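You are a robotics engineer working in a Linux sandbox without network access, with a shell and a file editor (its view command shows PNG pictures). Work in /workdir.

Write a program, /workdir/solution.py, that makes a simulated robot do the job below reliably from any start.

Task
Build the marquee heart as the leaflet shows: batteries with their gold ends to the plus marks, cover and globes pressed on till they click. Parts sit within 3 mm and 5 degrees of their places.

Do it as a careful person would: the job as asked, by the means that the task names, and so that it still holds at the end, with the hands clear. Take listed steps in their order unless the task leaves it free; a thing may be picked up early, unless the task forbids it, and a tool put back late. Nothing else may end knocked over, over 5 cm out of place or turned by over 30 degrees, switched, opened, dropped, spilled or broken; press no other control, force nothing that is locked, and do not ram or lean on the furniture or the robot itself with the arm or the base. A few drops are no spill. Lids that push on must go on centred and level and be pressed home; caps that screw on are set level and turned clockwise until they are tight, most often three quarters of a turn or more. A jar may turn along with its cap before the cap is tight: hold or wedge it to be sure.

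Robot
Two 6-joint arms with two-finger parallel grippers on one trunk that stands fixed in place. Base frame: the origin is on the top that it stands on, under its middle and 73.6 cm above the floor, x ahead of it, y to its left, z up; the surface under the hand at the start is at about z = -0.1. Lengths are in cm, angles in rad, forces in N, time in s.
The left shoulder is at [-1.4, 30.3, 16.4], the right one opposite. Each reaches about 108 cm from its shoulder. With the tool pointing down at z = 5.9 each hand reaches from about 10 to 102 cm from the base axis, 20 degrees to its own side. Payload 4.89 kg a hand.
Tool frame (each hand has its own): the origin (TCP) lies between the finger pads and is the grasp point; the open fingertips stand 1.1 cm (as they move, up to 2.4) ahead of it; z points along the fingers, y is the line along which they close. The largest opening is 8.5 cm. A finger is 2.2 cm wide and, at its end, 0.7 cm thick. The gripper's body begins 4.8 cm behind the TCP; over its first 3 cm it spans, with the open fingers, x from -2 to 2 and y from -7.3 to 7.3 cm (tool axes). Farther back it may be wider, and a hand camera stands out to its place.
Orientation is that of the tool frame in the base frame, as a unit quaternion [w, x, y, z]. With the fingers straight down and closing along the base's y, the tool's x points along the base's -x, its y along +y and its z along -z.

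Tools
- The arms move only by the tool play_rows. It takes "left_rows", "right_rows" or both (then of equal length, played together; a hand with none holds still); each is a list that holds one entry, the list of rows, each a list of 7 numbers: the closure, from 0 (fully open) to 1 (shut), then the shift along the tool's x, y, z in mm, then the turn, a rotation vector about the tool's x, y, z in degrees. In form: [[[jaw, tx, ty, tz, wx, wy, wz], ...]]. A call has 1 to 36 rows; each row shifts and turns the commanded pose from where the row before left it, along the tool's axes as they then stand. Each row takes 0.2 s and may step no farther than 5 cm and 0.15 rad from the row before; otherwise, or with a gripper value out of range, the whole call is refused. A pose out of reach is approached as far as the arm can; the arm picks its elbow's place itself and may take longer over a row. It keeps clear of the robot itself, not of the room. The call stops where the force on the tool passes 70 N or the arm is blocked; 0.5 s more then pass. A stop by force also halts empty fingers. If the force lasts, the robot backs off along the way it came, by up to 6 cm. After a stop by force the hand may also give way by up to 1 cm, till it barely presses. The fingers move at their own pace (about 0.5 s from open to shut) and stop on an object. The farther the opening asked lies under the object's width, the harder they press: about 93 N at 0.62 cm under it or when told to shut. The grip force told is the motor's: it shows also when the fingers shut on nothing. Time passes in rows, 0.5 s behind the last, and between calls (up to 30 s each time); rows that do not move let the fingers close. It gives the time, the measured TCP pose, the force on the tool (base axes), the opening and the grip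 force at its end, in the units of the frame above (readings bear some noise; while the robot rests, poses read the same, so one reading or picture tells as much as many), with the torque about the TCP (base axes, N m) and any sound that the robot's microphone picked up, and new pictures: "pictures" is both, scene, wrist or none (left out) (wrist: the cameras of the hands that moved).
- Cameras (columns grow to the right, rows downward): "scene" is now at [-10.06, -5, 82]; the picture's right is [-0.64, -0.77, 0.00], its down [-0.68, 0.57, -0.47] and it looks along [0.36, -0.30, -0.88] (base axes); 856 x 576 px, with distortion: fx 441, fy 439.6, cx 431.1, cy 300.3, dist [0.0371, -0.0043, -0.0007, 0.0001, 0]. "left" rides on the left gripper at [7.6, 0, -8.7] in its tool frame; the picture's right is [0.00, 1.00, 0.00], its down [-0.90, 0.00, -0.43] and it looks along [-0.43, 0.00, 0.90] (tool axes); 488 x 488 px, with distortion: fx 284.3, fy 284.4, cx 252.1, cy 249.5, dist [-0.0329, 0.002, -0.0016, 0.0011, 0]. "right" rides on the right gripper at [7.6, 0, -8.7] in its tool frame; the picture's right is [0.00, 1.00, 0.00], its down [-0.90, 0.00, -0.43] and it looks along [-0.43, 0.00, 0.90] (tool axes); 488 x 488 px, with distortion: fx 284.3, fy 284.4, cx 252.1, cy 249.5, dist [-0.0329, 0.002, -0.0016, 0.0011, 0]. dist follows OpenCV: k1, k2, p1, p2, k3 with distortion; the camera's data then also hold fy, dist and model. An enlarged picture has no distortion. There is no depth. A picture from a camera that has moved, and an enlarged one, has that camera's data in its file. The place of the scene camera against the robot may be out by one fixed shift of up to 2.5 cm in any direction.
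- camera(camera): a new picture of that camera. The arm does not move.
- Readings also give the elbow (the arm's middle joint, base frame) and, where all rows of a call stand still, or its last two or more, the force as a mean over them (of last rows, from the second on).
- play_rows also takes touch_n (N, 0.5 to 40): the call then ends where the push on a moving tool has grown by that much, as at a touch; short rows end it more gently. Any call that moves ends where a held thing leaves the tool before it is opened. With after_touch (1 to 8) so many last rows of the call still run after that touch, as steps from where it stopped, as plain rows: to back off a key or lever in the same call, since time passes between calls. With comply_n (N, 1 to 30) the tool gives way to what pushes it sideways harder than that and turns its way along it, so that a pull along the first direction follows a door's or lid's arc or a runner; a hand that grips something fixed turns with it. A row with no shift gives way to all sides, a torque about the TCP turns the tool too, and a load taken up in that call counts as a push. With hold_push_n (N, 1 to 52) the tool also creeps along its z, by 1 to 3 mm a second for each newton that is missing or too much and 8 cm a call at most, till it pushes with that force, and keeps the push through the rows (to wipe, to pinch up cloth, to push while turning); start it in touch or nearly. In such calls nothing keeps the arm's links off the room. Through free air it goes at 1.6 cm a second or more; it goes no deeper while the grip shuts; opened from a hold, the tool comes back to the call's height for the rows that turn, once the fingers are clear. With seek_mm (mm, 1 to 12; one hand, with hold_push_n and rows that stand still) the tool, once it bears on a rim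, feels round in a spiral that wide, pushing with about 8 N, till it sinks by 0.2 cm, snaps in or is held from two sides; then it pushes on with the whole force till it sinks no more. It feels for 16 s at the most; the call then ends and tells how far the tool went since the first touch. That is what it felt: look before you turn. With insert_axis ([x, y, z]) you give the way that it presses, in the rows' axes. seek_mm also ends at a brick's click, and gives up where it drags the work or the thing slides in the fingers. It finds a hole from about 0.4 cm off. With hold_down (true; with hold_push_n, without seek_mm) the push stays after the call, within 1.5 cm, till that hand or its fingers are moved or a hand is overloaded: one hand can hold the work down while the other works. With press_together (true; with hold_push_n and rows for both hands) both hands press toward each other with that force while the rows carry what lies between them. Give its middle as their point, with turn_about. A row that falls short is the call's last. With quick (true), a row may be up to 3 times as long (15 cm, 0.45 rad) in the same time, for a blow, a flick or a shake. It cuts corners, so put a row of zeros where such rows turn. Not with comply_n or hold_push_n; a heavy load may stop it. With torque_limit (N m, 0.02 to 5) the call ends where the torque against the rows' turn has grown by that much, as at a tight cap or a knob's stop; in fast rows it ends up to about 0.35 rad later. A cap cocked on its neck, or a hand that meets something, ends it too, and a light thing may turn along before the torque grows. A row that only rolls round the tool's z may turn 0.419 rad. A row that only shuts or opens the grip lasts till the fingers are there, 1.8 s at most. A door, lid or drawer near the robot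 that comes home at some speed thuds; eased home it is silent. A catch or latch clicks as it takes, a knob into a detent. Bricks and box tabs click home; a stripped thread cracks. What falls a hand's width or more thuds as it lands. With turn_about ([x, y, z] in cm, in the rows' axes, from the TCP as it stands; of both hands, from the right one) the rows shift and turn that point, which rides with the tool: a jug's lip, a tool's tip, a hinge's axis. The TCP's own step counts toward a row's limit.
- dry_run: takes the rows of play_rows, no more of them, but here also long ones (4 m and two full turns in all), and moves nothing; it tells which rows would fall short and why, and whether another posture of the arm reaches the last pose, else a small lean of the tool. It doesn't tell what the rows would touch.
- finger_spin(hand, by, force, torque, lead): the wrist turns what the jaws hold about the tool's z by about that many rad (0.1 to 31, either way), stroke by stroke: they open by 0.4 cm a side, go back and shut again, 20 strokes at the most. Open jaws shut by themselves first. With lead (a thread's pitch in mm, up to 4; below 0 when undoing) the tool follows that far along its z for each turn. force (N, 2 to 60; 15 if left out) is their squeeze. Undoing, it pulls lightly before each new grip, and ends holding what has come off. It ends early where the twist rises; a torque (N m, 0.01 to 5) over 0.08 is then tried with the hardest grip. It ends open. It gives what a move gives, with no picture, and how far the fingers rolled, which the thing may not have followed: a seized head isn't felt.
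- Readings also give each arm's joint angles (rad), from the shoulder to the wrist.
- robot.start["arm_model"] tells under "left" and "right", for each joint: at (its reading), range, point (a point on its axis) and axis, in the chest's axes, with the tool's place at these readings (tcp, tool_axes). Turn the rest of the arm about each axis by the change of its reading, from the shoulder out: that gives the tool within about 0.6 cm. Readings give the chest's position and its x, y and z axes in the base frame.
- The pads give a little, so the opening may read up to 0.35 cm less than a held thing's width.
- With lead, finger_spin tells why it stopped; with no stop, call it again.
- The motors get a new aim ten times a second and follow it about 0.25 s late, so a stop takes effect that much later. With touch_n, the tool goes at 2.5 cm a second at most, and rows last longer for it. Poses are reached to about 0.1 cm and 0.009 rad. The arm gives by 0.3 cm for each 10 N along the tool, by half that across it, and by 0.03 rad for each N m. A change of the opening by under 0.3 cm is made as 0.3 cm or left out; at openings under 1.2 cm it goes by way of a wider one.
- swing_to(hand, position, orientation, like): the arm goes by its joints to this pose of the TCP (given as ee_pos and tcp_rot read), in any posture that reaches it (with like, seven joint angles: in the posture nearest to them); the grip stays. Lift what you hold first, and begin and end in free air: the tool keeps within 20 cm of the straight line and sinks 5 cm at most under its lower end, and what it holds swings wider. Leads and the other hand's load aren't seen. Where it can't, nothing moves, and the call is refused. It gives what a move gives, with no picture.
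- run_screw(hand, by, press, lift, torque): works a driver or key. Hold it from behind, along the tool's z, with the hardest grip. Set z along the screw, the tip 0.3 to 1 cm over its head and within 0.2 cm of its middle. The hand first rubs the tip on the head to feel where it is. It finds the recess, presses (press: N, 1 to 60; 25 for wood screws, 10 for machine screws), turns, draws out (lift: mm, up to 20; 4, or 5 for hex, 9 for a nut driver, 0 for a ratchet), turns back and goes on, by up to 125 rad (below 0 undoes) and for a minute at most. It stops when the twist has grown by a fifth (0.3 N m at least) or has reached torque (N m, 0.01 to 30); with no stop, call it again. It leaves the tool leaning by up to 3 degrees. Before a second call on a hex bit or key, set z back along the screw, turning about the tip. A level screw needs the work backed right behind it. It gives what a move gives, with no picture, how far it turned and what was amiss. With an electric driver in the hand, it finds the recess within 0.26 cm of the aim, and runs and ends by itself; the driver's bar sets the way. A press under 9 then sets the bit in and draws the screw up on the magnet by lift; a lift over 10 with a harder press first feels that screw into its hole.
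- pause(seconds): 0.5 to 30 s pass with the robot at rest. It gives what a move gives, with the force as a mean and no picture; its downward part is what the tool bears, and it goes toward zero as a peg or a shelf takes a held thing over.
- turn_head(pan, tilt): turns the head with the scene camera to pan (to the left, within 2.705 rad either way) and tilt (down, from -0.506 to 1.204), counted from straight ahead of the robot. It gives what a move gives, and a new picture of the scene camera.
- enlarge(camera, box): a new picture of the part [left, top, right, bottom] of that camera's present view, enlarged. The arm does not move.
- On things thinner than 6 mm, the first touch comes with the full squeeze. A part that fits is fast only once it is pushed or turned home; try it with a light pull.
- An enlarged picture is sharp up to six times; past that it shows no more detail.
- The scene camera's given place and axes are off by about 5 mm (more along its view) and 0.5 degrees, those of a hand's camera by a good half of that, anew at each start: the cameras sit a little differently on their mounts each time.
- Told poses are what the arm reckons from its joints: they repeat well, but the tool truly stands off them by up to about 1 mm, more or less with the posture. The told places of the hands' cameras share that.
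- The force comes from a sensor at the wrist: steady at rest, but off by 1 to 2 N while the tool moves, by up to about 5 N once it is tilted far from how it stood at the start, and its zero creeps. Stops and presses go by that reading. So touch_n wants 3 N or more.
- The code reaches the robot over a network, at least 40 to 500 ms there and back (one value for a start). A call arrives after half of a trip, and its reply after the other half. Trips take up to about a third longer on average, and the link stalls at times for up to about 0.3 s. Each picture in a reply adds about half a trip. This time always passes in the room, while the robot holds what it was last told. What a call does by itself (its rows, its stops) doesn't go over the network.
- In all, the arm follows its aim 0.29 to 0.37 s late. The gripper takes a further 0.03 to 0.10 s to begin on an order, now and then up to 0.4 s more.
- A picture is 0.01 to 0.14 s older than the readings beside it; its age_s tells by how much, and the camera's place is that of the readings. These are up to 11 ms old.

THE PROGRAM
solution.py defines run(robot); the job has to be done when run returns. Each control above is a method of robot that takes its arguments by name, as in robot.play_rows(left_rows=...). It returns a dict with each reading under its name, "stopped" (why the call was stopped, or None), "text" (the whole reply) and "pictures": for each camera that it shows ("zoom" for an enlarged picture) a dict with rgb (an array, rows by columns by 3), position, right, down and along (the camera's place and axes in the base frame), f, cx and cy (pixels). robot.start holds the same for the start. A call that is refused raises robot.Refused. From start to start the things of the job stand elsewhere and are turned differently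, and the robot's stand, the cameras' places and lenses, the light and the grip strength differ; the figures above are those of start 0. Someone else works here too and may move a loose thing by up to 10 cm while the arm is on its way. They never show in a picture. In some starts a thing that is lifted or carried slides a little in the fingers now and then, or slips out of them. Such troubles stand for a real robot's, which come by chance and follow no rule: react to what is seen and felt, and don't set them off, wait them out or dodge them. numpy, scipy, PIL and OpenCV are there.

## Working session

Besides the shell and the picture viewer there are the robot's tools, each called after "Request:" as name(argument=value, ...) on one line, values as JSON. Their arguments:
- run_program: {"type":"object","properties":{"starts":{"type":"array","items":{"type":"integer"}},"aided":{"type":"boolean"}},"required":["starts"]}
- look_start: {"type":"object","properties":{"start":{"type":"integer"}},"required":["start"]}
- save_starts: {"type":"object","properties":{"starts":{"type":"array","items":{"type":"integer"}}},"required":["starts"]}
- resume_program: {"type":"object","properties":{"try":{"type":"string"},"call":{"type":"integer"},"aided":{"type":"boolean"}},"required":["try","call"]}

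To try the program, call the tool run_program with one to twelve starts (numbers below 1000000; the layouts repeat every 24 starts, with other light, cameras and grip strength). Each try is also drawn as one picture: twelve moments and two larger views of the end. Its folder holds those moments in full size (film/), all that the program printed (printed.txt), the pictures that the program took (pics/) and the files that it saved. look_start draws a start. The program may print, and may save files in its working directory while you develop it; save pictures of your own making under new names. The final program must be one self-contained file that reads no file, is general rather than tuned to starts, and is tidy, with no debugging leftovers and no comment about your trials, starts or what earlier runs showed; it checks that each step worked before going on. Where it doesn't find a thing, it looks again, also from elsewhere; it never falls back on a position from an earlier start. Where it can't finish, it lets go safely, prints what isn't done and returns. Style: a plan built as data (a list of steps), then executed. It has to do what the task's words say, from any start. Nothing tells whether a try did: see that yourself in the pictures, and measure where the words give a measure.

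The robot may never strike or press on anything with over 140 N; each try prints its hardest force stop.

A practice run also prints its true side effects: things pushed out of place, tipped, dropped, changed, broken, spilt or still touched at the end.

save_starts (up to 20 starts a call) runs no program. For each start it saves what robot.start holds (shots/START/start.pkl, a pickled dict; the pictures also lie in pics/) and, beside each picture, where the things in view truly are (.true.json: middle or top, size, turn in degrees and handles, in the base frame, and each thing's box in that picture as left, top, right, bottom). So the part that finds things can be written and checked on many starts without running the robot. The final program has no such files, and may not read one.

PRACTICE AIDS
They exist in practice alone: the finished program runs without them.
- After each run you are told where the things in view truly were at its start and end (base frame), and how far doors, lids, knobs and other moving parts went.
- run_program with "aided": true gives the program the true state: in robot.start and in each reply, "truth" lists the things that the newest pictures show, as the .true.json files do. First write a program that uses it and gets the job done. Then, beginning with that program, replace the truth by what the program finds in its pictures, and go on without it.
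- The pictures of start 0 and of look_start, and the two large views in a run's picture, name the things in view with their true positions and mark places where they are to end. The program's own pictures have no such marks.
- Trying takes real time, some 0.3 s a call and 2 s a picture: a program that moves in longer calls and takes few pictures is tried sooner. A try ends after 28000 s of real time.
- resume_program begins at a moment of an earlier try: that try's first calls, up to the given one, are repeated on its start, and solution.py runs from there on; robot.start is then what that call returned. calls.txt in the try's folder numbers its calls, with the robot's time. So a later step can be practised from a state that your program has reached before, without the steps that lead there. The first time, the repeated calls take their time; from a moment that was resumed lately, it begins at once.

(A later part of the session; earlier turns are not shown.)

```bash
cd /workdir; cat > tab.py <<'E'
import json,glob,pickle,sys
for s in range(int(sys.argv[1]),int(sys.argv[2])):
    th={}
    for f in glob.glob(f'shots/{s}/pics/*.true.json'):
        for t in json.load(open(f))['things']:
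            if 'centre' not in t or 'size' not in t: print('ODD',t); continue
            th[(t['name'],tuple(t['centre']))]=t
    d=pickle.load(open(f'shots/{s}/start.pkl','rb'))
    print('== start',s,'L',d['left_ee_pos'],'R',d['right_ee_pos'])
    o=[]
    for k in sorted(th):
        t=th[k]
        if t['name'] in('bulb globe','project board'): continue
        o.append(f"{t['name'].split()[-1]}{t['centre']} y{t['yaw']:.0f} t{t['tilt']}")
    print('  ','; '.join(o))
    print('   g',' '.join(f"({t['centre'][0]:.0f},{t['centre'][1]:.0f},t{t['tilt']})" for k,t in sorted(th.items()) if t['name']=='bulb globe'))
E
python3 tab.py 7 24
```

```text
ODD {'name': 'blue shorts', 'centre': [14.4, 13.8, 2.7], 'corners': [[4.5, 20.8, 2.3], [9.8, 1.4, -0.3], [26.2, 6.7, 0.6], [20.5, 24.9, 0.8]], 'top_z': 10.3, 'own_corners': [[10.1, 15.6, -0.3], [10.1, 2.8, -0.3], [20.9, 1.3, 0.2], [24.6, 14.1, -0.2]], 'lies_open': 0.19, 'neck': [16.2, 5.9, -0.3], 'box': [140, 477, 314, 604]}
ODD {'name': 'blue shorts', 'centre': [14.4, 13.8, 2.7], 'corners': [[4.5, 20.8, 2.3], [9.8, 1.4, -0.3], [26.2, 6.7, 0.6], [20.5, 24.9, 0.8]], 'top_z': 10.3, 'own_corners': [[10.1, 15.6, -0.3], [10.1, 2.8, -0.3], [20.9, 1.3, 0.2], [24.6, 14.1, -0.2]], 'lies_open': 0.19, 'neck': [16.2, 5.9, -0.3]}
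ODD {'name': 'blue shorts', 'centre': [14.4, 13.8, 2.7], 'corners': [[4.5, 20.8, 2.3], [9.8, 1.4, -0.3], [26.2, 6.7, 0.6], [20.5, 24.9, 0.8]], 'top_z': 10.3, 'own_corners': [[10.1, 15.6, -0.3], [10.1, 2.8, -0.3], [20.9, 1.3, 0.2], [24.6, 14.1, -0.2]], 'lies_open': 0.19, 'neck': [16.2, 5.9, -0.3], 'box': [311, -11, 511, 82]}
== start 7 L [38.34, -6.07, 32.49] R [20.78, -91.67, 34.68]
   battery[13.9, -59.1, 1.2] y167 t9; battery[24.7, -66.0, 1.2] y58 t9; cover[7.5, -70.8, 0.0] y89 t0; face[35.1, -16.0, 2.3] y-102 t5
   g (21,-92,t124) (24,-85,t90) (26,-72,t90) (26,-91,t90) (34,-65,t90) (35,-72,t90) (37,-85,t90) (40,-71,t90) (42,-88,t90) (46,-85,t90)
== start 8 L [38.65, -4.38, 31.92] R [20.78, -91.83, 30.45]
   battery[21.0, -74.4, 0.9] y-69 t9; battery[28.1, -60.7, 0.9] y-91 t3; cover[29.3, -76.3, 0.7] y131 t0; face[29.8, -9.2, 2.0] y-114 t4
   g (32,-58,t90) (37,-76,t90) (38,-60,t90) (40,-70,t90) (44,-85,t124) (45,-80,t90) (49,-63,t90) (49,-34,t90) (53,-76,t180)
== start 9 L [55.9, -5.49, 32.16] R [20.78, -91.4, 28.18]
   battery[15.4, -78.2, 1.3] y-30 t0; battery[25.1, -61.2, 1.3] y-94 t3; cover[16.3, -69.5, 1.0] y66 t0; face[32.4, -15.4, 2.5] y-81 t0; leaflet[60.7, -40.1, 12.9] y-95 t0
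   g (26,-79,t90) (26,-68,t90) (29,-63,t90) (31,-79,t90) (36,-61,t90) (38,-71,t90) (41,-64,t90) (42,-59,t90) (44,-79,t90) (44,-75,t90)
== start 10 L [56.1, -1.2, 33.61] R [20.83, -91.51, 33.77]
   battery[10.8, -54.6, 0.7] y-125 t0; battery[47.9, -61.3, 1.6] y-91 t0; cover[22.0, -76.9, 1.3] y6 t0; face[32.9, -5.6, 2.6] y178 t5
   g (28,-60,t90) (30,-75,t90) (32,-56,t90) (33,-66,t90) (35,-84,t90) (37,-65,t90) (39,-56,t90) (43,-64,t0) (51,-84,t90)
== start 11 L [46.53, -9.41, 27.79] R [20.66, -92.3, 26.13]
   battery[21.0, -75.6, 0.8] y-67 t9; battery[30.7, -67.0, 0.8] y-93 t9; cover[13.6, -67.5, 0.2] y-48 t7; face[34.4, -14.7, 2.1] y172 t0
   g (31,-82,t90) (34,-93,t76) (35,-65,t0) (37,-70,t90) (41,-64,t90) (43,-88,t90) (47,-88,t90) (47,-50,t90) (48,-84,t90) (50,-84,t90)
== start 12 L [38.46, -5.42, 35.43] R [20.81, -91.84, 25.84]
   battery[20.8, -65.0, 1.2] y38 t9; battery[35.7, -65.7, 1.2] y-128 t9; cover[26.1, -83.0, 1.0] y-174 t0; face[34.0, -18.2, 2.5] y-165 t0
   g (32,-91,t90) (33,-73,t90) (42,-88,t90) (43,-62,t90) (44,-78,t90) (48,-65,t90) (48,-76,t90) (51,-53,t90) (54,-88,t90)
ODD {'name': 'blue shorts', 'centre': [13.6, 14.6, 3.0], 'corners': [[3.6, 21.3, 2.6], [9.2, 2.0, 0.0], [25.5, 7.8, 0.9], [19.4, 25.8, 1.1]], 'top_z': 10.6, 'own_corners': [[9.2, 16.3, 0.0], [9.5, 3.5, 0.0], [20.4, 2.3, 0.5], [23.7, 15.1, 0.1]], 'lies_open': 0.19, 'neck': [15.6, 6.7, 0.0], 'box': [221, 385, 352, 527]}
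ODD {'name': 'blue shorts', 'centre': [13.6, 14.6, 3.0], 'corners': [[3.6, 21.3, 2.6], [9.2, 2.0, 0.0], [25.5, 7.8, 0.9], [19.4, 25.8, 1.1]], 'top_z': 10.6, 'own_corners': [[9.2, 16.3, 0.0], [9.5, 3.5, 0.0], [20.4, 2.3, 0.5], [23.7, 15.1, 0.1]], 'lies_open': 0.19, 'neck': [15.6, 6.7, 0.0]}
ODD {'name': 'blue shorts', 'centre': [13.6, 14.6, 3.0], 'corners': [[3.6, 21.3, 2.6], [9.2, 2.0, 0.0], [25.5, 7.8, 0.9], [19.4, 25.8, 1.1]], 'top_z': 10.6, 'own_corners': [[9.2, 16.3, 0.0], [9.5, 3.5, 0.0], [20.4, 2.3, 0.5], [23.7, 15.1, 0.1]], 'lies_open': 0.19, 'neck': [15.6, 6.7, 0.0]}
== start 13 L [47.39, -3.49, 25.39] R [20.67, -92.59, 27.84]
   battery[15.6, -66.9, 1.5] y141 t0; battery[27.4, -63.6, 1.5] y-171 t0; cover[14.9, -82.1, 1.2] y-29 t0; face[26.9, -19.6, 2.5] y-129 t4
   g (24,-78,t90) (25,-92,t90) (28,-68,t90) (35,-73,t90) (36,-96,t75) (36,-66,t90) (41,-67,t90) (42,-91,t90) (45,-45,t90) (48,-82,t75)
== start 14 L [47.28, -4.49, 26.63] R [20.73, -91.5, 31.06]
   battery[6.6, -73.5, -0.1] y54 t104; battery[24.2, -63.1, 0.8] y-95 t3; cover[16.4, -69.8, 0.5] y10 t0; face[31.5, -9.8, 1.9] y174 t4
   g (24,-83,t90) (28,-68,t90) (28,-72,t90) (33,-59,t90) (36,-66,t90) (40,-63,t0) (44,-83,t90) (44,-67,t90) (49,-80,t75)
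== start 15 L [47.43, -2.09, 25.54] R [38.37, -51.46, 31.18]
   battery[21.7, -49.5, 1.5] y89 t0; battery[30.6, -65.1, 1.5] y-89 t3; cover[32.1, -78.0, 1.2] y111 t0; face[29.1, -10.1, 2.5] y-88 t5; shell[36.9, -45.4, 3.1] y-89 t0
   g (34,-87,t90) (34,-65,t90) (41,-86,t90) (42,-77,t90) (44,-63,t90) (49,-92,t75) (51,-52,t90) (51,-43,t90) (51,-80,t90) (57,-73,t76)
== start 16 L [55.7, 6.79, 34.15] R [50.24, -39.85, 26.86]
   battery[23.4, -17.1, 1.4] y139 t9; battery[51.5, -0.2, 1.4] y-108 t9; cover[27.8, -30.0, 1.2] y164 t0; face[36.8, 33.1, 2.7] y-88 t0; shell[37.6, 4.7, 3.1] y-88 t0; leaflet[64.5, 4.6, 13.1] y-87 t0
   g (35,-14,t90) (35,-34,t90) (36,-21,t90) (44,-14,t90) (48,-33,t0) (51,-15,t90) (52,-7,t90) (52,-33,t90) (52,-28,t90) (55,-42,t75)
== start 17 L [56.04, -2.74, 32.31] R [20.82, -91.18, 32.88]
   battery[21.2, -57.4, 1.2] y53 t9; battery[32.7, -64.4, 1.2] y72 t9; cover[32.3, -87.6, 0.9] y-35 t0; face[30.6, -13.9, 2.5] y-3 t5
   g (37,-72,t90) (44,-75,t90) (44,-84,t90) (44,-62,t90) (45,-91,t90) (50,-42,t90) (50,-67,t90) (50,-58,t90) (56,-71,t75) (59,-81,t90)
== start 18 L [56.04, 2.85, 34.6] R [51.99, -38.14, 31.92]
   battery[0.6, -9.6, -0.2] y-79 t0; battery[28.2, -12.3, 0.6] y147 t99; cover[19.2, -36.4, 0.4] y42 t0; face[44.2, 40.2, 1.6] y73 t5; shell[32.3, 4.5, 2.3] y-95 t0; leaflet[58.6, 2.0, 12.3] y-95 t0
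   g (28,-30,t90) (29,-25,t90) (33,-17,t90) (33,-11,t90) (35,-27,t90) (42,-14,t90) (42,-26,t90) (43,-35,t90) (46,-4,t90) (46,-30,t180)
== start 19 L [47.09, -6.22, 26.87] R [20.81, -91.34, 32.91]
   battery[20.4, -84.1, 1.0] y-23 t9; battery[21.4, -62.0, 1.0] y-96 t3; cover[16.3, -70.5, 0.8] y98 t0; face[31.2, -15.0, 2.3] y14 t4
   g (22,-78,t90) (26,-59,t90) (28,-74,t90) (31,-87,t90) (32,-58,t90) (35,-66,t90) (36,-86,t90) (43,-53,t90) (44,-76,t90)
== start 20 L [47.21, -4.74, 26.13] R [20.77, -91.26, 34.41]
   battery[33.3, -63.8, 0.7] y67 t0; cover[24.0, -77.7, 0.4] y-63 t0; face[30.0, -17.2, 1.8] y-14 t4
   g (36,-85,t90) (38,-65,t90) (42,-91,t75) (46,-59,t90) (50,-67,t90) (50,-82,t90) (51,-63,t90) (52,-53,t90) (56,-80,t90) (57,-83,t90)
== start 21 L [47.04, -6.39, 28.1] R [36.15, -47.52, 26.87]
   battery[30.6, -61.4, 1.1] y-171 t9; cover[31.3, -77.2, 0.9] y53 t0; face[31.3, -14.7, 2.4] y-130 t0; shell[35.8, -45.8, 2.8] y-88 t0; leaflet[62.3, -45.1, 12.8] y-88 t0
   g (33,-85,t90) (34,-68,t90) (41,-64,t90) (41,-85,t90) (42,-72,t90) (42,-78,t90) (46,-60,t90) (46,-77,t90) (50,-48,t90) (59,-84,t90)
== start 22 L [46.71, -8.56, 27.84] R [20.74, -91.77, 28.06]
   battery[4.7, -58.8, 0.6] y63 t0; battery[28.9, -64.1, 1.5] y4 t0; cover[10.9, -66.3, 0.4] y170 t0; face[30.4, -12.4, 2.7] y-170 t4; shell[33.3, -41.4, 3.2] y-93 t0; leaflet[59.8, -42.7, 13.2] y-93 t0
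   g (30,-73,t90) (30,-58,t90) (31,-78,t90) (35,-60,t90) (40,-70,t90) (41,-86,t90) (42,-63,t90) (46,-64,t90) (46,-82,t90) (49,-75,t90)
== start 23 L [46.53, -9.4, 28.69] R [20.62, -92.65, 31.62]
   battery[40.5, -63.0, 1.1] y-94 t0; cover[14.0, -79.2, 0.9] y117 t0; face[29.6, -16.8, 2.4] y-143 t0
   g (26,-84,t90) (26,-79,t90) (29,-62,t90) (34,-92,t90) (34,-82,t90) (34,-62,t90) (37,-68,t90) (41,-87,t90) (45,-57,t90) (50,-79,t125)
```

```bash
mkdir -p /workdir/dev; cd /workdir; cat > dev/base.py <<'E'
import pickle, time
import numpy as np, cv2
from scipy.spatial.transform import Rotation as Rot

def q2R(q): return Rot.from_quat([q[1],q[2],q[3],q[0]]).as_matrix()
def R2q(R):
    q=Rot.from_matrix(R).as_quat(); return [float(q[3]),float(q[0]),float(q[1]),float(q[2])]
def Rz(a): return Rot.from_rotvec([0,0,np.radians(a)]).as_matrix()
def Ry(a): return Rot.from_rotvec([0,np.radians(a),0]).as_matrix()
def Rx(a): return Rot.from_rotvec([np.radians(a),0,0]).as_matrix()
DOWN=np.diag([-1.,1,-1])
def down(yaw=0,pitch=0): return Rz(yaw)@DOWN@Ry(pitch)
CAM=np.array([7.6,0,-8.7])
class Bot:
    def __init__(s,robot):
        s.r=robot; s.last=robot.start; s.jaw={'left':0.,'right':0.}; s.n=0
    def pose(s,h): return np.array(s.last[h+'_ee_pos']),q2R(s.last[h+'_tcp_rot'])
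    def upd(s,rep):
        if 'left_ee_pos' in rep: s.last=rep
        return rep
    def rows(s,h,rows,**k):
        k.setdefault('pictures','none')
        if k['pictures']=='none': del k['pictures']
        return s.upd(s.r.play_rows(**{h+'_rows':[[list(map(float,r)) for r in rows]]},**k))
    def path(s,h,p,R,step=4.,ang=.13,frm=None):
        p0,R0=frm or s.pose(h); p=np.array(p,float)
        rv=Rot.from_matrix(R0.T@R).as_rotvec()
        n=max(1,int(np.ceil(max(np.linalg.norm(p-p0)/step,np.linalg.norm(rv)/ang))))
        rows=[];Rc=R0
        for i in range(n):
            rows.append([s.jaw[h],*(Rc.T@(p-p0)/n*10),*np.degrees(rv/n)])
            Rc=Rc@Rot.from_rotvec(rv/n).as_matrix()
        return rows
    def go(s,h,p,R,step=4.,ang=.13,**k):
        rows=s.path(h,p,R,step,ang)
        for i in range(0,len(rows),36):
            rep=s.rows(h,rows[i:i+36],**k)
            if rep['stopped']: print('STOP',rep['stopped']); break
        p1,R1=s.pose(h)
        print('go',h,np.round(p,2),'err',np.round(p1-p,2),np.round(np.degrees(Rot.from_matrix(R.T@R1).as_rotvec()),2),'t',rep['clock'],'q',rep[h+'_joint angles'],'F',rep[h+'_force'])
        return rep
    def look(s,h,target,dist,yaw=0,pitch=25.5):
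        R=down(yaw,pitch); al=R@np.array([-.43,0,.903])
        p=np.array(target)-al*dist-R@CAM
        return s.go(h,p,R)
    def save(s,rep,tag):
        s.n+=1
        pickle.dump({'pics':rep['pictures'],'truth':rep.get('truth'),'state':{k:v for k,v in s.last.items() if k not in('pictures','truth')}},open(f'{s.n:03d}_{tag}.pkl','wb'))
        return rep
    def snap(s,c,tag): return s.save(s.r.camera(camera=c),tag)
    def zoom(s,c,box,tag): return s.save(s.r.enlarge(camera=c,box=box),tag)
E
cat > dev/e1.py <<'E'
def run(robot):
    b=Bot(robot)
    print(robot.start['truth'])
    r=b.zoom('scene',[355,85,555,245],'leaf'); print(r['text'], {k:(v if k!='rgb' else v.shape) for k,v in r['pictures']['zoom'].items()})
    b.go('left',[45,40,35],down())
    r=b.look('left',[36.8,45.3,2],28); print(r['text'])
    b.snap('left','face')
    b.zoom('left',[180,180,320,320],'facez')
    b.look('right',[34.3,9.7,2],28)
    r=b.snap('right','shell'); print(r['text'], r['truth'])
    b.zoom('right',[170,170,330,330],'shellz')
    b.look('right',[58,10,13],36,0,-25)
    b.snap('right','leaf')
    for i,box in enumerate([[70,120,250,260],[250,120,430,260],[70,230,250,370],[250,230,430,370]]):
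        b.zoom('right',box,'leafz')
    b.look('right',[34,-15,1],30)
    b.snap('right','parts')
    b.zoom('right',[240,170,400,330],'partsz')
    b.look('right',[20,-20,1],22)
    b.snap('right','parts')
    b.zoom('right',[220,120,400,300],'partsz')
E
cat dev/base.py dev/e1.py > solution.py
```

```text
(no output)
```

Request:
run_program(starts=[3], aided=true)

```text
start 3: the program ran to its end; ended at 15 s after 20 calls; force stops 0; side effects: none; picture: runs/004_start3/film.png
truly, at the start (base frame, cm): heart face middle [36.8, 45.3, 1.8], turned -8.0 degrees; battery middle [23.3, -28.2, 0.8], turned -142.0 degrees; battery middle [47.5, -8.3, 0.8], turned 91.0 degrees; battery cover middle [16.5, -16.1, 0.2], turned -54.0 degrees; bulb globe middle [34.2, -24.5, 1.1], turned -31.0 degrees; bulb globe middle [36.3, -7.8, 1.4], turned -89.0 degrees; bulb globe middle [32.3, -12.2, 1.1], turned 39.0 degrees; bulb globe middle [34.3, -29.1, 1.1], turned -28.0 degrees; bulb globe middle [32.3, -6.1, 1.1], turned -10.0 degrees; bulb globe middle [42.1, -33.6, 0.3], turned -40.0 degrees; bulb globe middle [42.7, -16.7, 1.1], turned 24.0 degrees; bulb globe middle [38.9, -26.9, 1.1], turned -94.0 degrees; bulb globe middle [47.3, -21.9, 1.1], turned 4.0 degrees; bulb globe middle [41.6, -6.6, 1.1], turned -26.0 degrees; marquee heart leaflet middle [60.8, 10.1, 12.4], turned -89.0 degrees; heart shell middle [34.3, 9.7, 2.5], turned -89.0 degrees
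truly, at the end (base frame, cm): heart face middle [36.8, 45.3, 1.8], turned -8.0 degrees; battery middle [23.3, -28.2, 0.8], turned -142.0 degrees; battery middle [47.5, -8.3, 0.8], turned 91.0 degrees; battery cover middle [16.5, -16.1, 0.2], turned -54.0 degrees; bulb globe middle [34.2, -24.5, 1.1], turned -31.0 degrees; bulb globe middle [36.3, -7.8, 1.4], turned -89.0 degrees; bulb globe middle [32.3, -12.2, 1.1], turned 39.0 degrees; bulb globe middle [34.3, -29.1, 1.1], turned -28.0 degrees; bulb globe middle [32.3, -6.1, 1.1], turned -10.0 degrees; bulb globe middle [42.1, -33.6, 0.3], turned -40.0 degrees; bulb globe middle [42.7, -16.7, 1.1], turned 24.0 degrees; bulb globe middle [47.3, -21.9, 1.1], turned 4.0 degrees; bulb globe middle [41.6, -6.6, 1.1], turned -26.0 degrees; project board middle [34.0, 9.7, 0.2], turned -89.0 degrees; heart shell middle [34.3, 9.7, 2.5], turned -89.0 degrees; blue shorts middle [11.7, 71.2, 2.4], its own corners (two of the hem, then the upper outer ends) [[7.2, 72.5, -0.7], [8.6, 59.8, -0.7], [19.5, 59.6, -0.2], [21.7, 72.7, -0.5]], the middle of its top edge [14.4, 63.6, -0.7], 19% lying open
 1.8], 'size': [23.1, 20.5, 2.4], 'yaw': -8.0, 'tilt': 5, 'foot_top_z': [-0.4, 3.9]}, {'name': 'battery', 'centre': [23.3, -28.2, 0.8], 'size': [4.9, 1.4, 1.5], 'yaw': -142.0, 'tilt': 9, 'foot_top_z': [0.0, 1.6]}, {'name': 'battery', 'centre': [47.5, -8.3, 0.8], 'size': [4.9, 1.4, 1.5], 'yaw': 91.0, 'tilt': 9, 'foot_top_z': [0.0, 1.6]}, {'name': 'battery cover', 'centre': [16.5, -16.1, 0.2], 'size': [6.5, 5.2, 1.0], 'yaw': -54.0, 'tilt': 9, 'foot_top_z': [-0.8, 1.3]}, {'name': 'bulb globe', 'centre': [34.2, -24.5, 1.1], 'size': [2.1, 2.1, 2.6], 'yaw': -31.0, 'tilt': 90, 'foot_top_z': [-0.2, 2.4]}, {'name': 'bulb globe', 'centre':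 [36.3, -7.8, 1.4], 'size': [2.1, 2.1, 2.6], 'yaw': -89.0, 'tilt': 0, 'foot_top_z': [0.1, 2.7]}, {'name': 'bulb globe', 'centre': [32.3, -12.2, 1.1], 'size': [2.1, 2.1, 2.6], 'yaw': 39.0, 'tilt': 90, 'foot_top_z': [-0.2, 2.4]}, {'name': 'bulb globe', 'centre': [34.3, -29.1, 1.1], 'size': [2.1, 2.1, 2.6], 'yaw': -28.0, 'tilt': 90, 'foot_top_z': [-0.2, 2.4]}, {'name': 'bulb globe', 'centre': [32.3, -6.1, 1.1], 'size': [2.1, 2.1, 2.6], 'yaw': -10.0, 'tilt': 90, 'foot_top_z': [-0.2, 2.4]}, {'name': 'bulb globe', 'centre': [42.1, -33.6, 0.3], 'size': [2.1, 2.1, 2.6], 'yaw': -40.0, 'tilt': 125, 'foot_top_z': [-1.6, 2.3]}, {'name': 'bulb globe', 'centre': [42.7, -16.7, 1.1], 'size': [2.1, 2.1, 2.6], 'yaw': 24.0, 'tilt': 90, 'foot_top_z': [-0.2, 2.4]}, {'name': 'bulb globe', 'centre': [38.9, -26.9, 1.1], 'size': [2.1, 2.1, 2.6], 'yaw': -94.0, 'tilt': 90, 'foot_top_z': [-0.2, 2.4]}, {'name': 'bulb globe', 'centre': [47.3, -21.9, 1.1], 'size': [2.1, 2.1, 2.6], 'yaw': 4.0, 'tilt': 90, 'foot_top_z': [-0.2, 2.4]}, {'name': 'bulb globe', 'centre': [41.6, -6.6, 1.1], 'size': [2.1, 2.1, 2.6], 'yaw': -26.0, 'tilt': 90, 'foot_top_z': [-0.2, 2.4]}, {'name': 'heart shell', 'centre': [34.3, 9.7, 2.5], 'size': [24.0, 21.6, 4.8], 'yaw': -89.0, 'tilt': 0, 'foot_top_z': [0.1, 4.9]}, {'name': 'project board', 'centre': [34.0, 9.7, 0.2], 'size': [84.0, 32.0, 2.1], 'yaw': -89.0, 'tilt': 0, 'foot_top_z': [-0.8, 1.3]}]
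go right [40.8  10.   31.25] err [ 0.   -0.09  0.02] [-0.22  0.18  0.05] t 9.9 q [0.892, 0.183, 0.0, 1.587, 2.054, 1.901, 0.843] F [1.3, -0.1, -0.9]
go right [ 37.13 -15.    19.88] err [-0.01 -0.02  0.03] [-0.22 -0.21 -0.05] t 12.6 q [0.302, 0.035, 0.0, 1.874, 1.485, 1.44, 0.274] F [-1.5, -0.5, 1.3]
go right [ 23.13 -20.    11.88] err [ 0.03 -0.01  0.08] [0.09 0.27 0.14] t 14.5 q [0.283, -0.243, 0.0, 2.34, 1.663, 1.45, 0.258] F [-1.5, -0.1, 1.1]
```

```bash
cd /workdir; ls runs/004_start3 runs/004_start3/pics; cut -c1-400 runs/004_start3/printed.txt; head -c 1500 runs/004_start3/calls.txt
```

```text
runs/004_start3:
001_leaf.pkl
002_face.pkl
003_facez.pkl
004_shell.pkl
005_shellz.pkl
006_leaf.pkl
007_leafz.pkl
008_leafz.pkl
009_leafz.pkl
010_leafz.pkl
011_parts.pkl
012_partsz.pkl
013_parts.pkl
014_partsz.pkl
calls.txt
film
film.png
pics
printed.txt
solution.py

runs/004_start3/pics:
000_left.json
000_left.png
000_right.json
000_right.png
000_scene.json
000_scene.png
001_zoom.json
001_zoom.png
004_left.json
004_left.png
005_zoom.json
005_zoom.png
008_right.json
008_right.png
009_zoom.json
009_zoom.png
011_right.json
011_right.png
012_zoom.json
012_zoom.png
013_zoom.json
013_zoom.png
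014_zoom.json
014_zoom.png
015_zoom.json
015_zoom.png
018_right.json
018_right.png
019_zoom.json
019_zoom.png
021_right.json
021_right.png
022_zoom.json
022_zoom.png
[{'name': 'heart face', 'centre': [36.8, 45.3, 1.8], 'size': [23.1, 20.5, 2.4], 'yaw': -8.0, 'tilt': 5, 'foot_top_z': [-0.4, 3.9]}, {'name': 'battery', 'centre': [23.3, -28.2, 0.8], 'size': [4.9, 1.4, 1.5], 'yaw': -142.0, 'tilt': 9, 'foot_top_z': [0.0, 1.6]}, {'name': 'battery', 'centre': [47.5, -8.3, 0.8], 'size': [4.9, 1.4, 1.5], 'yaw': 91.0, 'tilt': 9, 'foot_top_z': [0.0, 1.6]}, {'name': 'batte
3.64 times; it has an f, cx and cy of its own {'position': array([-8.88,  1.45, 81.6 ]), 'right': array([ 0.1999, -0.9798,  0.    ]), 'down': array([-0.8887, -0.1813, -0.4212]), 'along': array([ 0.4127,  0.0842, -0.907 ]), 'f': 1307.8, 'cx': 341.6, 'cy': 775.6, 'age_s': 0.024, 'rgb': (575, 856, 3)}
go left [45 40 35] err [-0.06 -0.03  0.04] [ 0.23 -0.23  0.  ] t 2.2 q [-0.3, -0.3, 0.0, 1.815, 1.517, 1.567, -0.3] F [0.0, 0.1, 0.0]
go left [39.93 45.3  18.88] err [0.03 0.11 0.02] [-0.09  0.15 -0.14] t 4.0 q [-0.38, -0.079, 0.0, 2.012, 1.517, 1.733, -0.346] F [1.6, 0.3, -0.2]
clock: 4.0
left_ee_pos: [39.96, 45.41, 18.9]
left_tcp_rot: [-0.222, -0.001, 0.975, 0.001]
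left_force: [1.6, 0.3, -0.2]
left_moment: [-0.01, 0.22, 0.01]
left_finger_gap: 8.52
left_gripper_force: 0.2
left_joint angles: [-0.38, -0.079, 0.0, 2.012, 1.517, 1.733, -0.346]
left_elbow: [3.2, 40.11, 58.81]
right_ee_pos: [58.83, -33.52, 28.54]
right_tcp_rot: [0.0, 0.0, 1.0, 0.0]
right_force: [0.0, 0.2, 0.1]
right_moment: [-0.03, 0.0, 0.01]
right_finger_gap: 8.52
right_gripper_force: 0.0
right_joint angles: [-0.094, 0.072, 0.0, 1.653, 1.726, 1.571, -0.094]
right_elbow: [9.1, -41.61, 58.8]
left joints allow a turn about the tool's z of: [2.618, -3.316]
chest position: [-0.02, 0.01, 16.38]
chest axes: [[1.0, 0.0, 0.0], [0.0, 1.0, 0.0], [0.0, 0.0, 1.0]]
head pan, tilt: [0.201, 1.136]
go right [37.43  9.7  18.88] err [-0.    0.   -0.02] [ 0.11 -0.09  0.03] t 7.5 q [0.688, 0.44, 0.0, 1.407, 1.492, 1.297, 0.639] F [-1.2, 0.7, 0.8]
taken [{'name': 'heart face', 'centre': [36.8, 45.3, 1.8], 'size': [23.1, 20.5, 2.4], 'yaw': -8.0, 'tilt': 5, 'foot_top_z': [-0.4, 3.9]}, {'name': 'battery', 'centre': [23.3, -28.2, 0.8], 'size': [4.9, 1.4, 1.5], 'yaw': -142.0, 'tilt': 9, 'foot_top_z': [0.0, 1.6]}, {'name': 'battery', 'centre': [47.5, -8.3, 0.8], 'size': [4.9, 1.4, 1.5], 'yaw': 91.0, 'tilt': 9, 'foot_top_z': [0.0, 1.6]}, {'name': 
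go right [40.8  10.   31.25] err [ 0.   -0.09  0.02] [-0.22  0.18  0.05] t 9.9 q [0.892, 0.183, 0.0, 1.587, 2.054, 1.901, 0.843] F [1.3, -0.1, -0.9]
go right [ 37.13 -15.    19.88] err [-0.01 -0.02  0.03] [-0.22 -0.21 -0.05] t 12.6 q [0.302, 0.035, 0.0, 1.874, 1.485, 1.44, 0.274] F [-1.5, -0.5, 1.3]
go right [ 23.13 -20.    11.88] err [ 0.03 -0.01  0.08] [0.09 0.27 0.14] t 14.5 q [0.283, -0.243, 0.0, 2.34, 1.663, 1.45, 0.258] F [-1.5, -0.1, 1.1]
1 0.1 s enlarge
2 2.2 s play_rows
3 4.0 s play_rows
4 4.0 s camera
5 4.2 s enlarge
6 7.5 s play_rows
7 7.6 s camera
8 7.7 s enlarge
9 9.9 s play_rows
10 9.9 s camera
11 10.1 s enlarge
12 10.2 s enlarge
13 10.3 s enlarge
14 10.4 s enlarge
15 12.6 s play_rows
16 12.6 s camera
17 12.7 s enlarge
18 14.5 s play_rows
19 14.6 s camera
20 14.7 s enlarge
```

```bash
cd /workdir; cat > dev/mont.py <<'E'
import sys
from PIL import Image
# mont.py out cols size rot files...
out,cols,size,rot=sys.argv[1],int(sys.argv[2]),int(sys.argv[3]),int(sys.argv[4]); fs=sys.argv[5:]
ims=[Image.open(f).convert('RGB').rotate(rot,expand=True) for f in fs]
if size: ims=[i.resize((size,int(i.height*size/i.width)),Image.LANCZOS) for i in ims]
w=max(i.width for i in ims);h=max(i.height for i in ims)
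W=Image.new('RGB',(w*cols,h*((len(ims)+cols-1)//cols)))
for k,i in enumerate(ims): W.paste(i,((k%cols)*w,(k//cols)*h))
W.save(out); print(W.size)
E
P=runs/004_start3/pics
python3 dev/mont.py pics/a.png 2 0 180 $P/015_zoom.png $P/014_zoom.png $P/013_zoom.png $P/012_zoom.png
python3 dev/mont.py pics/b.png 3 0 0 $P/004_left.png $P/005_zoom.png $P/011_right.png $P/008_right.png $P/009_zoom.png $P/018_right.png $P/019_zoom.png $P/021_right.png $P/022_zoom.png; cat $P/009_zoom.json $P/012_zoom.json
```

```text
(976, 976)
(1464, 1464)
{"position": [34.34, 9.57, 29.93], "right": [-0.0016, 1.0, -0.0008], "down": [1.0, 0.0016, 0.0006], "along": [0.0006, -0.0008, -1.0], "f": 862.0, "cx": 250.7, "cy": 241.9, "age_s": 0.043}{"position": [30.27, 9.78, 35.95], "right": [-0.0023, 1.0, 0.0043], "down": [0.638, -0.0017, 0.7701], "along": [0.7701, 0.0045, -0.638], "f": 754.2, "cx": 493.5, "cy": 404.4, "age_s": 0.038}
```

View /workdir/runs/004_start3/pics/001_zoom.png

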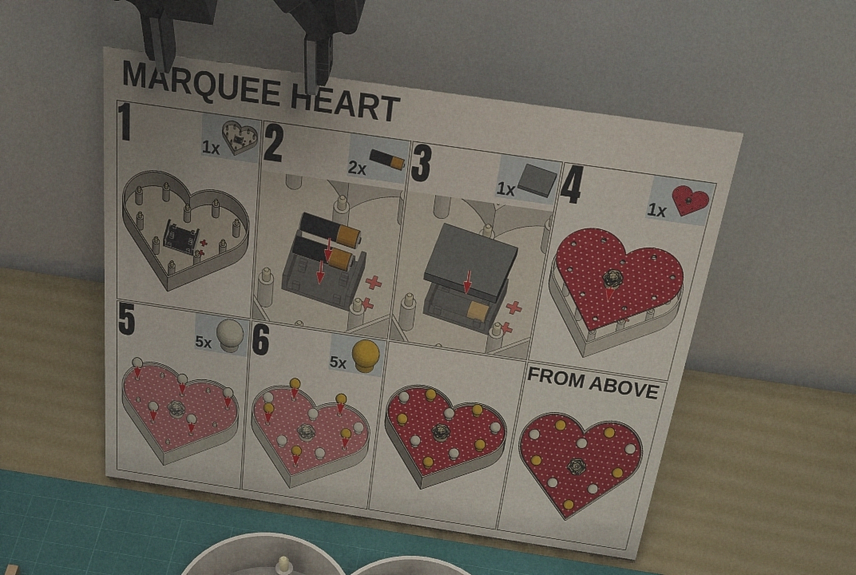

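View /workdir/pics/a.png

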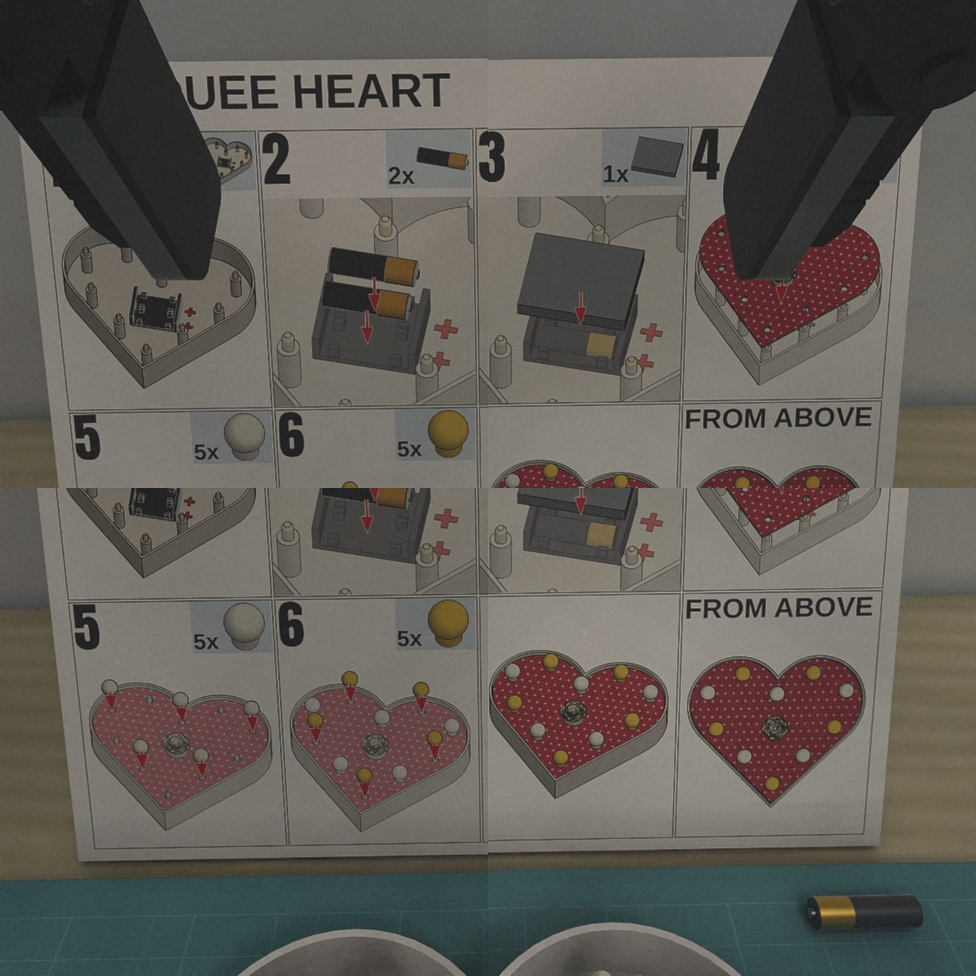

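View /workdir/pics/b.png

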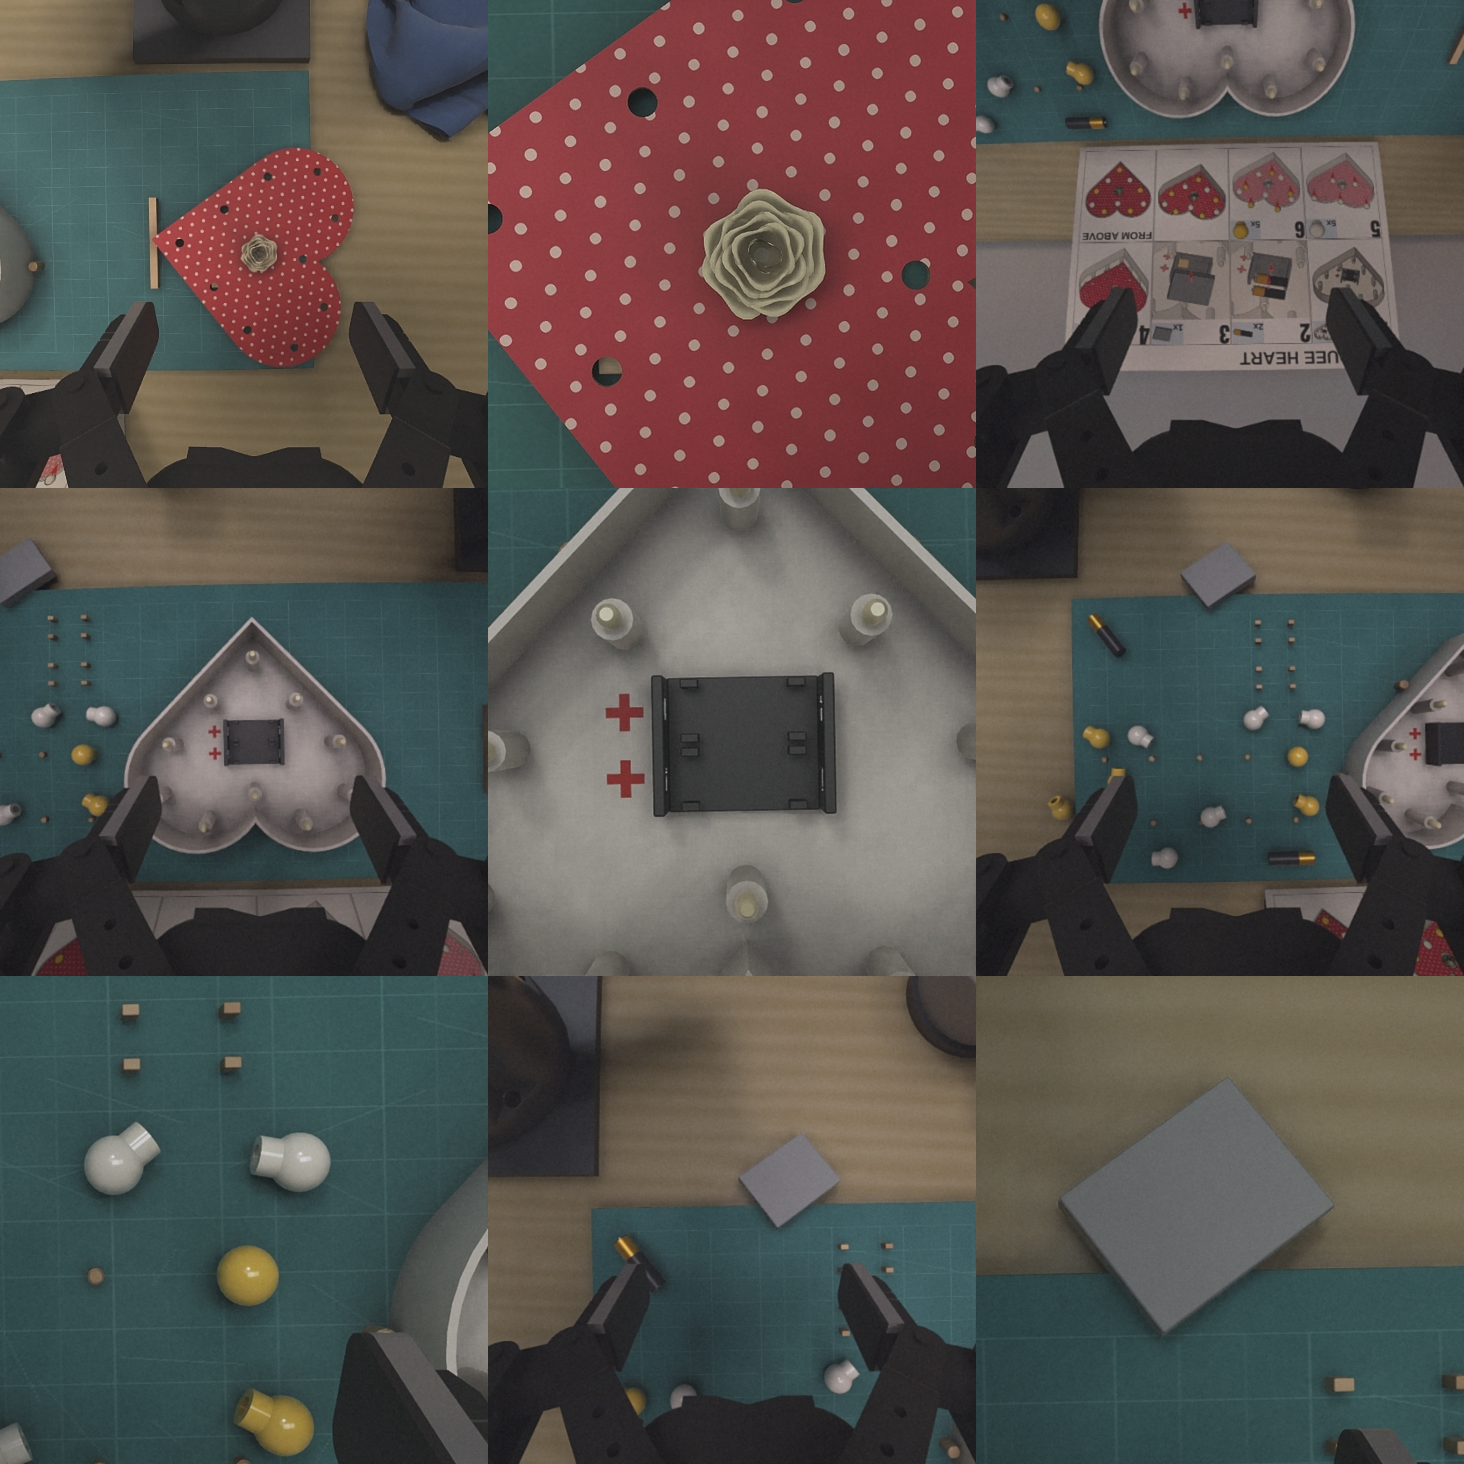

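```bash
cd /workdir; cat > dev/e2.py <<'E'
def run(robot):
    b=Bot(robot)
    b.go('left',[40,45,35],down())
    C=[34.3,9.7,2]
    for yaw,pitch in [(0,25.5),(0,-10),(60,10),(90,25),(90,-15),(150,20),(180,25),(180,55),(90,55),(0,15),(-60,20),(-90,25),(-90,-15)]:
        b.look('right',C,24,yaw,pitch)
        b.snap('right','shell')
        b.zoom('right',[170,170,330,330],'shellz')
    # gripper seen by the left hand
    b.go('right',[35,-8,25],down(0))
    b.look('left',[35,-8,30],38,-90,-50)
    for j in (0,.5,.75,1):
        b.jaw['right']=j; r=b.rows('right',[[j,0,0,0,0,0,0]]*2); print(j,r['right_finger_gap'],r['right_gripper_force'])
        b.zoom('left',[150,150,350,350],'grip')
    b.go('right',[35,-8,25],down(90))
    for j in (0,.3,.5,.6,.7,.75,.8,.9,1):
        b.jaw['right']=j; r=b.rows('right',[[j,0,0,0,0,0,0]]*2); print(j,r['right_finger_gap'],r['right_gripper_force'])
        b.zoom('left',[170,170,330,330],'grip')
        b.snap('right','own')
    b.zoom('right',[0,0,488,488],'own')
E
cat dev/base.py dev/e2.py > solution.py
```

```text
(no output)
```

Request:
run_program(starts=[27])

```text
start 27: the program ran to its end; ended at 80 s after 79 calls; force stops 0; side effects: none; picture: runs/005_start27/film.png
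truly, at the start (base frame, cm): heart face middle [36.8, 45.3, 1.8], turned -8.0 degrees; battery middle [23.3, -28.2, 0.8], turned -142.0 degrees; battery middle [47.5, -8.3, 0.8], turned 91.0 degrees; battery cover middle [16.5, -16.1, 0.2], turned -54.0 degrees; bulb globe middle [34.2, -24.5, 1.1], turned -31.0 degrees; bulb globe middle [36.3, -7.8, 1.4], turned -89.0 degrees; bulb globe middle [32.3, -12.2, 1.1], turned 39.0 degrees; bulb globe middle [34.3, -29.1, 1.1], turned -28.0 degrees; bulb globe middle [32.3, -6.1, 1.1], turned -10.0 degrees; bulb globe middle [45.4, -35.5, 0.2], turned -159.0 degrees; bulb globe middle [42.7, -16.7, 1.1], turned 24.0 degrees; bulb globe middle [38.9, -26.9, 1.1], turned -94.0 degrees; bulb globe middle [47.3, -21.9, 1.1], turned 4.0 degrees; bulb globe middle [41.6, -6.6, 1.1], turned -26.0 degrees; marquee heart leaflet middle [60.8, 10.1, 12.4], turned -89.0 degrees; heart shell middle [34.3, 9.7, 2.5], turned -89.0 degrees
truly, at the end (base frame, cm): heart face middle [36.8, 45.3, 1.8], turned -8.0 degrees; battery middle [23.3, -28.2, 0.8], turned -142.0 degrees; battery middle [47.5, -8.3, 0.8], turned 91.0 degrees; battery cover middle [16.5, -16.1, 0.2], turned -54.0 degrees; bulb globe middle [34.2, -24.5, 1.1], turned -31.0 degrees; bulb globe middle [36.3, -7.8, 1.4], turned -89.0 degrees; bulb globe middle [32.3, -12.2, 1.1], turned 39.0 degrees; bulb globe middle [34.3, -29.1, 1.1], turned -28.0 degrees; bulb globe middle [32.3, -6.1, 1.1], turned -10.0 degrees; bulb globe middle [45.4, -35.5, 0.2], turned -159.0 degrees; bulb globe middle [42.7, -16.7, 1.1], turned 24.0 degrees; bulb globe middle [38.9, -26.9, 1.1], turned -94.0 degrees; bulb globe middle [47.3, -21.9, 1.1], turned 4.0 degrees; bulb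 globe middle [41.6, -6.6, 1.1], turned -26.0 degrees; heart shell middle [34.3, 9.7, 2.5], turned -89.0 degrees; project board middle [34.0, 9.7, 0.2], turned -89.0 degrees
[ 0.2  -0.09  0.16] t 6.7 q [0.689, 0.469, 0.0, 1.471, 1.587, 1.297, 0.642] F [-0.8, 0.6, 1.1]
go right [29.37  9.7  14.3 ] err [ 0.   -0.03  0.09] [-0.34 -0.1   0.03] t 9.5 q [0.969, 0.237, 0.0, 1.885, 2.225, 1.712, 0.962] F [0.6, 0.3, -0.9]
go right [34.09  9.33 15.25] err [ 0.05 -0.   -0.03] [-0.12  0.12 -0.3 ] t 13.0 q [0.853, 0.37, 0.0, 1.6, 1.798, 1.604, -0.195] F [0.0, 1.3, 0.0]
go right [34.3  12.72 14.91] err [-0.01  0.01  0.01] [-0.05 -0.17  0.24] t 15.7 q [0.969, 0.567, 0.0, 1.311, 1.513, 1.81, -0.552] F [1.0, 1.1, -0.6]
go right [34.3   3.72 13.83] err [0.01 0.01 0.1 ] [ 0.15  0.06 -0.1 ] t 18.6 q [0.67, 0.119, 0.0, 2.079, 2.365, 1.368, -0.885] F [-0.1, 0.9, 0.1]
go right [32.67 10.64 15.12] err [-0.04 -0.04 -0.1 ] [-0.36 -0.11 -0.19] t 22.5 q [1.014, 0.34, 0.0, 1.73, 2.077, 1.918, -1.607] F [1.3, 0.7, -1.3]
go right [31.28  9.7  14.91] err [0.02 0.04 0.  ] [-0.05  0.07  0.22] t 25.2 q [1.037, 0.255, 0.0, 1.941, 2.429, 1.946, -2.145] F [0.8, -0.2, -1.7]
go right [25.23  9.7  11.67] err [ 0.13 -0.1   0.09] [ 0.26 -0.74  0.  ] t 27.8 q [1.314, 0.442, 0.0, 2.1, 2.887, 2.473, -2.0] F [1.9, -0.2, -3.9]
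go right [34.3  18.77 11.67] err [-7.17 -7.33  0.12] [ 59.5   -0.37 -41.79] t 30.2 q [1.304, 0.489, 0.0, 1.864, 2.304, 2.522, -1.51] F [2.0, -0.3, -4.2]
go right [35.03  9.7  15.23] err [-7.91  1.73 -3.45] [  93.23    8.26 -134.31] t 32.2 q [1.304, 0.489, 0.0, 1.864, 2.307, 2.522, -1.513] F [1.9, -0.3, -4.3]
go right [35.24  8.07 15.12] err [-4.55  1.95 -1.86] [-46.29   8.82  61.02] t 35.7 q [1.026, 0.291, 0.0, 2.217, 3.161, 1.892, -3.063] F [0.7, -0.1, -2.4]
go right [34.3   6.68 14.91] err [-3.72  3.32 -1.69] [-33.54   8.76  33.26] t 37.6 q [1.026, 0.288, 0.0, 2.217, 3.147, 1.887, -3.058] F [1.1, -0.1, -1.5]
go right [34.3  15.68 13.83] err [-3.77 -5.47 -0.55] [-20.52  45.69  43.87] t 39.6 q [1.03, 0.288, 0.0, 2.204, 3.122, 1.888, -3.054] F [1.1, -0.5, -1.7]
go right [35 -8 25] err [ -4.47  18.2  -11.73] [-49.51   5.11 125.46] t 41.5 q [1.03, 0.288, 0.0, 2.204, 3.122, 1.888, -3.054] F [1.1, -0.8, -1.6]
go left [35.   17.24 39.77] err [ 0.01  0.02 -0.01] [ 0.   -0.01  0.  ] t 45.4 q [-0.258, -0.543, 0.0, 1.976, 1.138, 0.737, -1.962] F [0.9, 2.5, -0.6]
0 8.53 0.1
0.5 4.25 0.1
0.75 2.11 0.2
1 0.0 16.2
go right [35 -8 25] err [-0.03 -0.04  0.08] [ 0.16 -0.    0.08] t 57.9 q [0.56, -0.131, 0.0, 1.941, 1.812, 1.571, -1.009] F [0.6, 0.6, -1.0]
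0 8.53 0.0
0.3 5.92 0.0
0.5 4.25 0.1
0.6 3.43 0.1
0.7 2.52 0.0
0.75 2.11 0.1
0.8 1.73 0.1
0.9 0.85 0.1
1 0.0 17.3
```

```bash
cd /workdir; P=runs/005_start27/pics; ls $P/*zoom.png | tr '\n' ' '; Z=($(ls $P/*zoom.png)); python3 dev/mont.py pics/a.png 3 0 0 ${Z[1]} ${Z[2]} ${Z[4]} ${Z[7]} ${Z[9]} ${Z[3]};  R=($(ls $P/*right.png)); python3 dev/mont.py pics/b.png 3 0 0 ${Z[17]} ${Z[20]} ${Z[25]} ${R[14]} ${R[19]} ${R[22]}
```

```text
runs/005_start27/pics/005_zoom.png runs/005_start27/pics/008_zoom.png runs/005_start27/pics/012_zoom.png runs/005_start27/pics/015_zoom.png runs/005_start27/pics/019_zoom.png runs/005_start27/pics/022_zoom.png runs/005_start27/pics/026_zoom.png runs/005_start27/pics/029_zoom.png runs/005_start27/pics/033_zoom.png runs/005_start27/pics/036_zoom.png runs/005_start27/pics/040_zoom.png runs/005_start27/pics/043_zoom.png runs/005_start27/pics/046_zoom.png runs/005_start27/pics/052_zoom.png runs/005_start27/pics/054_zoom.png runs/005_start27/pics/056_zoom.png runs/005_start27/pics/059_zoom.png runs/005_start27/pics/063_zoom.png runs/005_start27/pics/066_zoom.png runs/005_start27/pics/070_zoom.png runs/005_start27/pics/073_zoom.png runs/005_start27/pics/077_zoom.png runs/005_start27/pics/080_zoom.png runs/005_start27/pics/083_zoom.png runs/005_start27/pics/087_zoom.png runs/005_start27/pics/090_zoom.png runs/005_start27/pics/092_zoom.png (1464, 976)
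(1464, 976)
```

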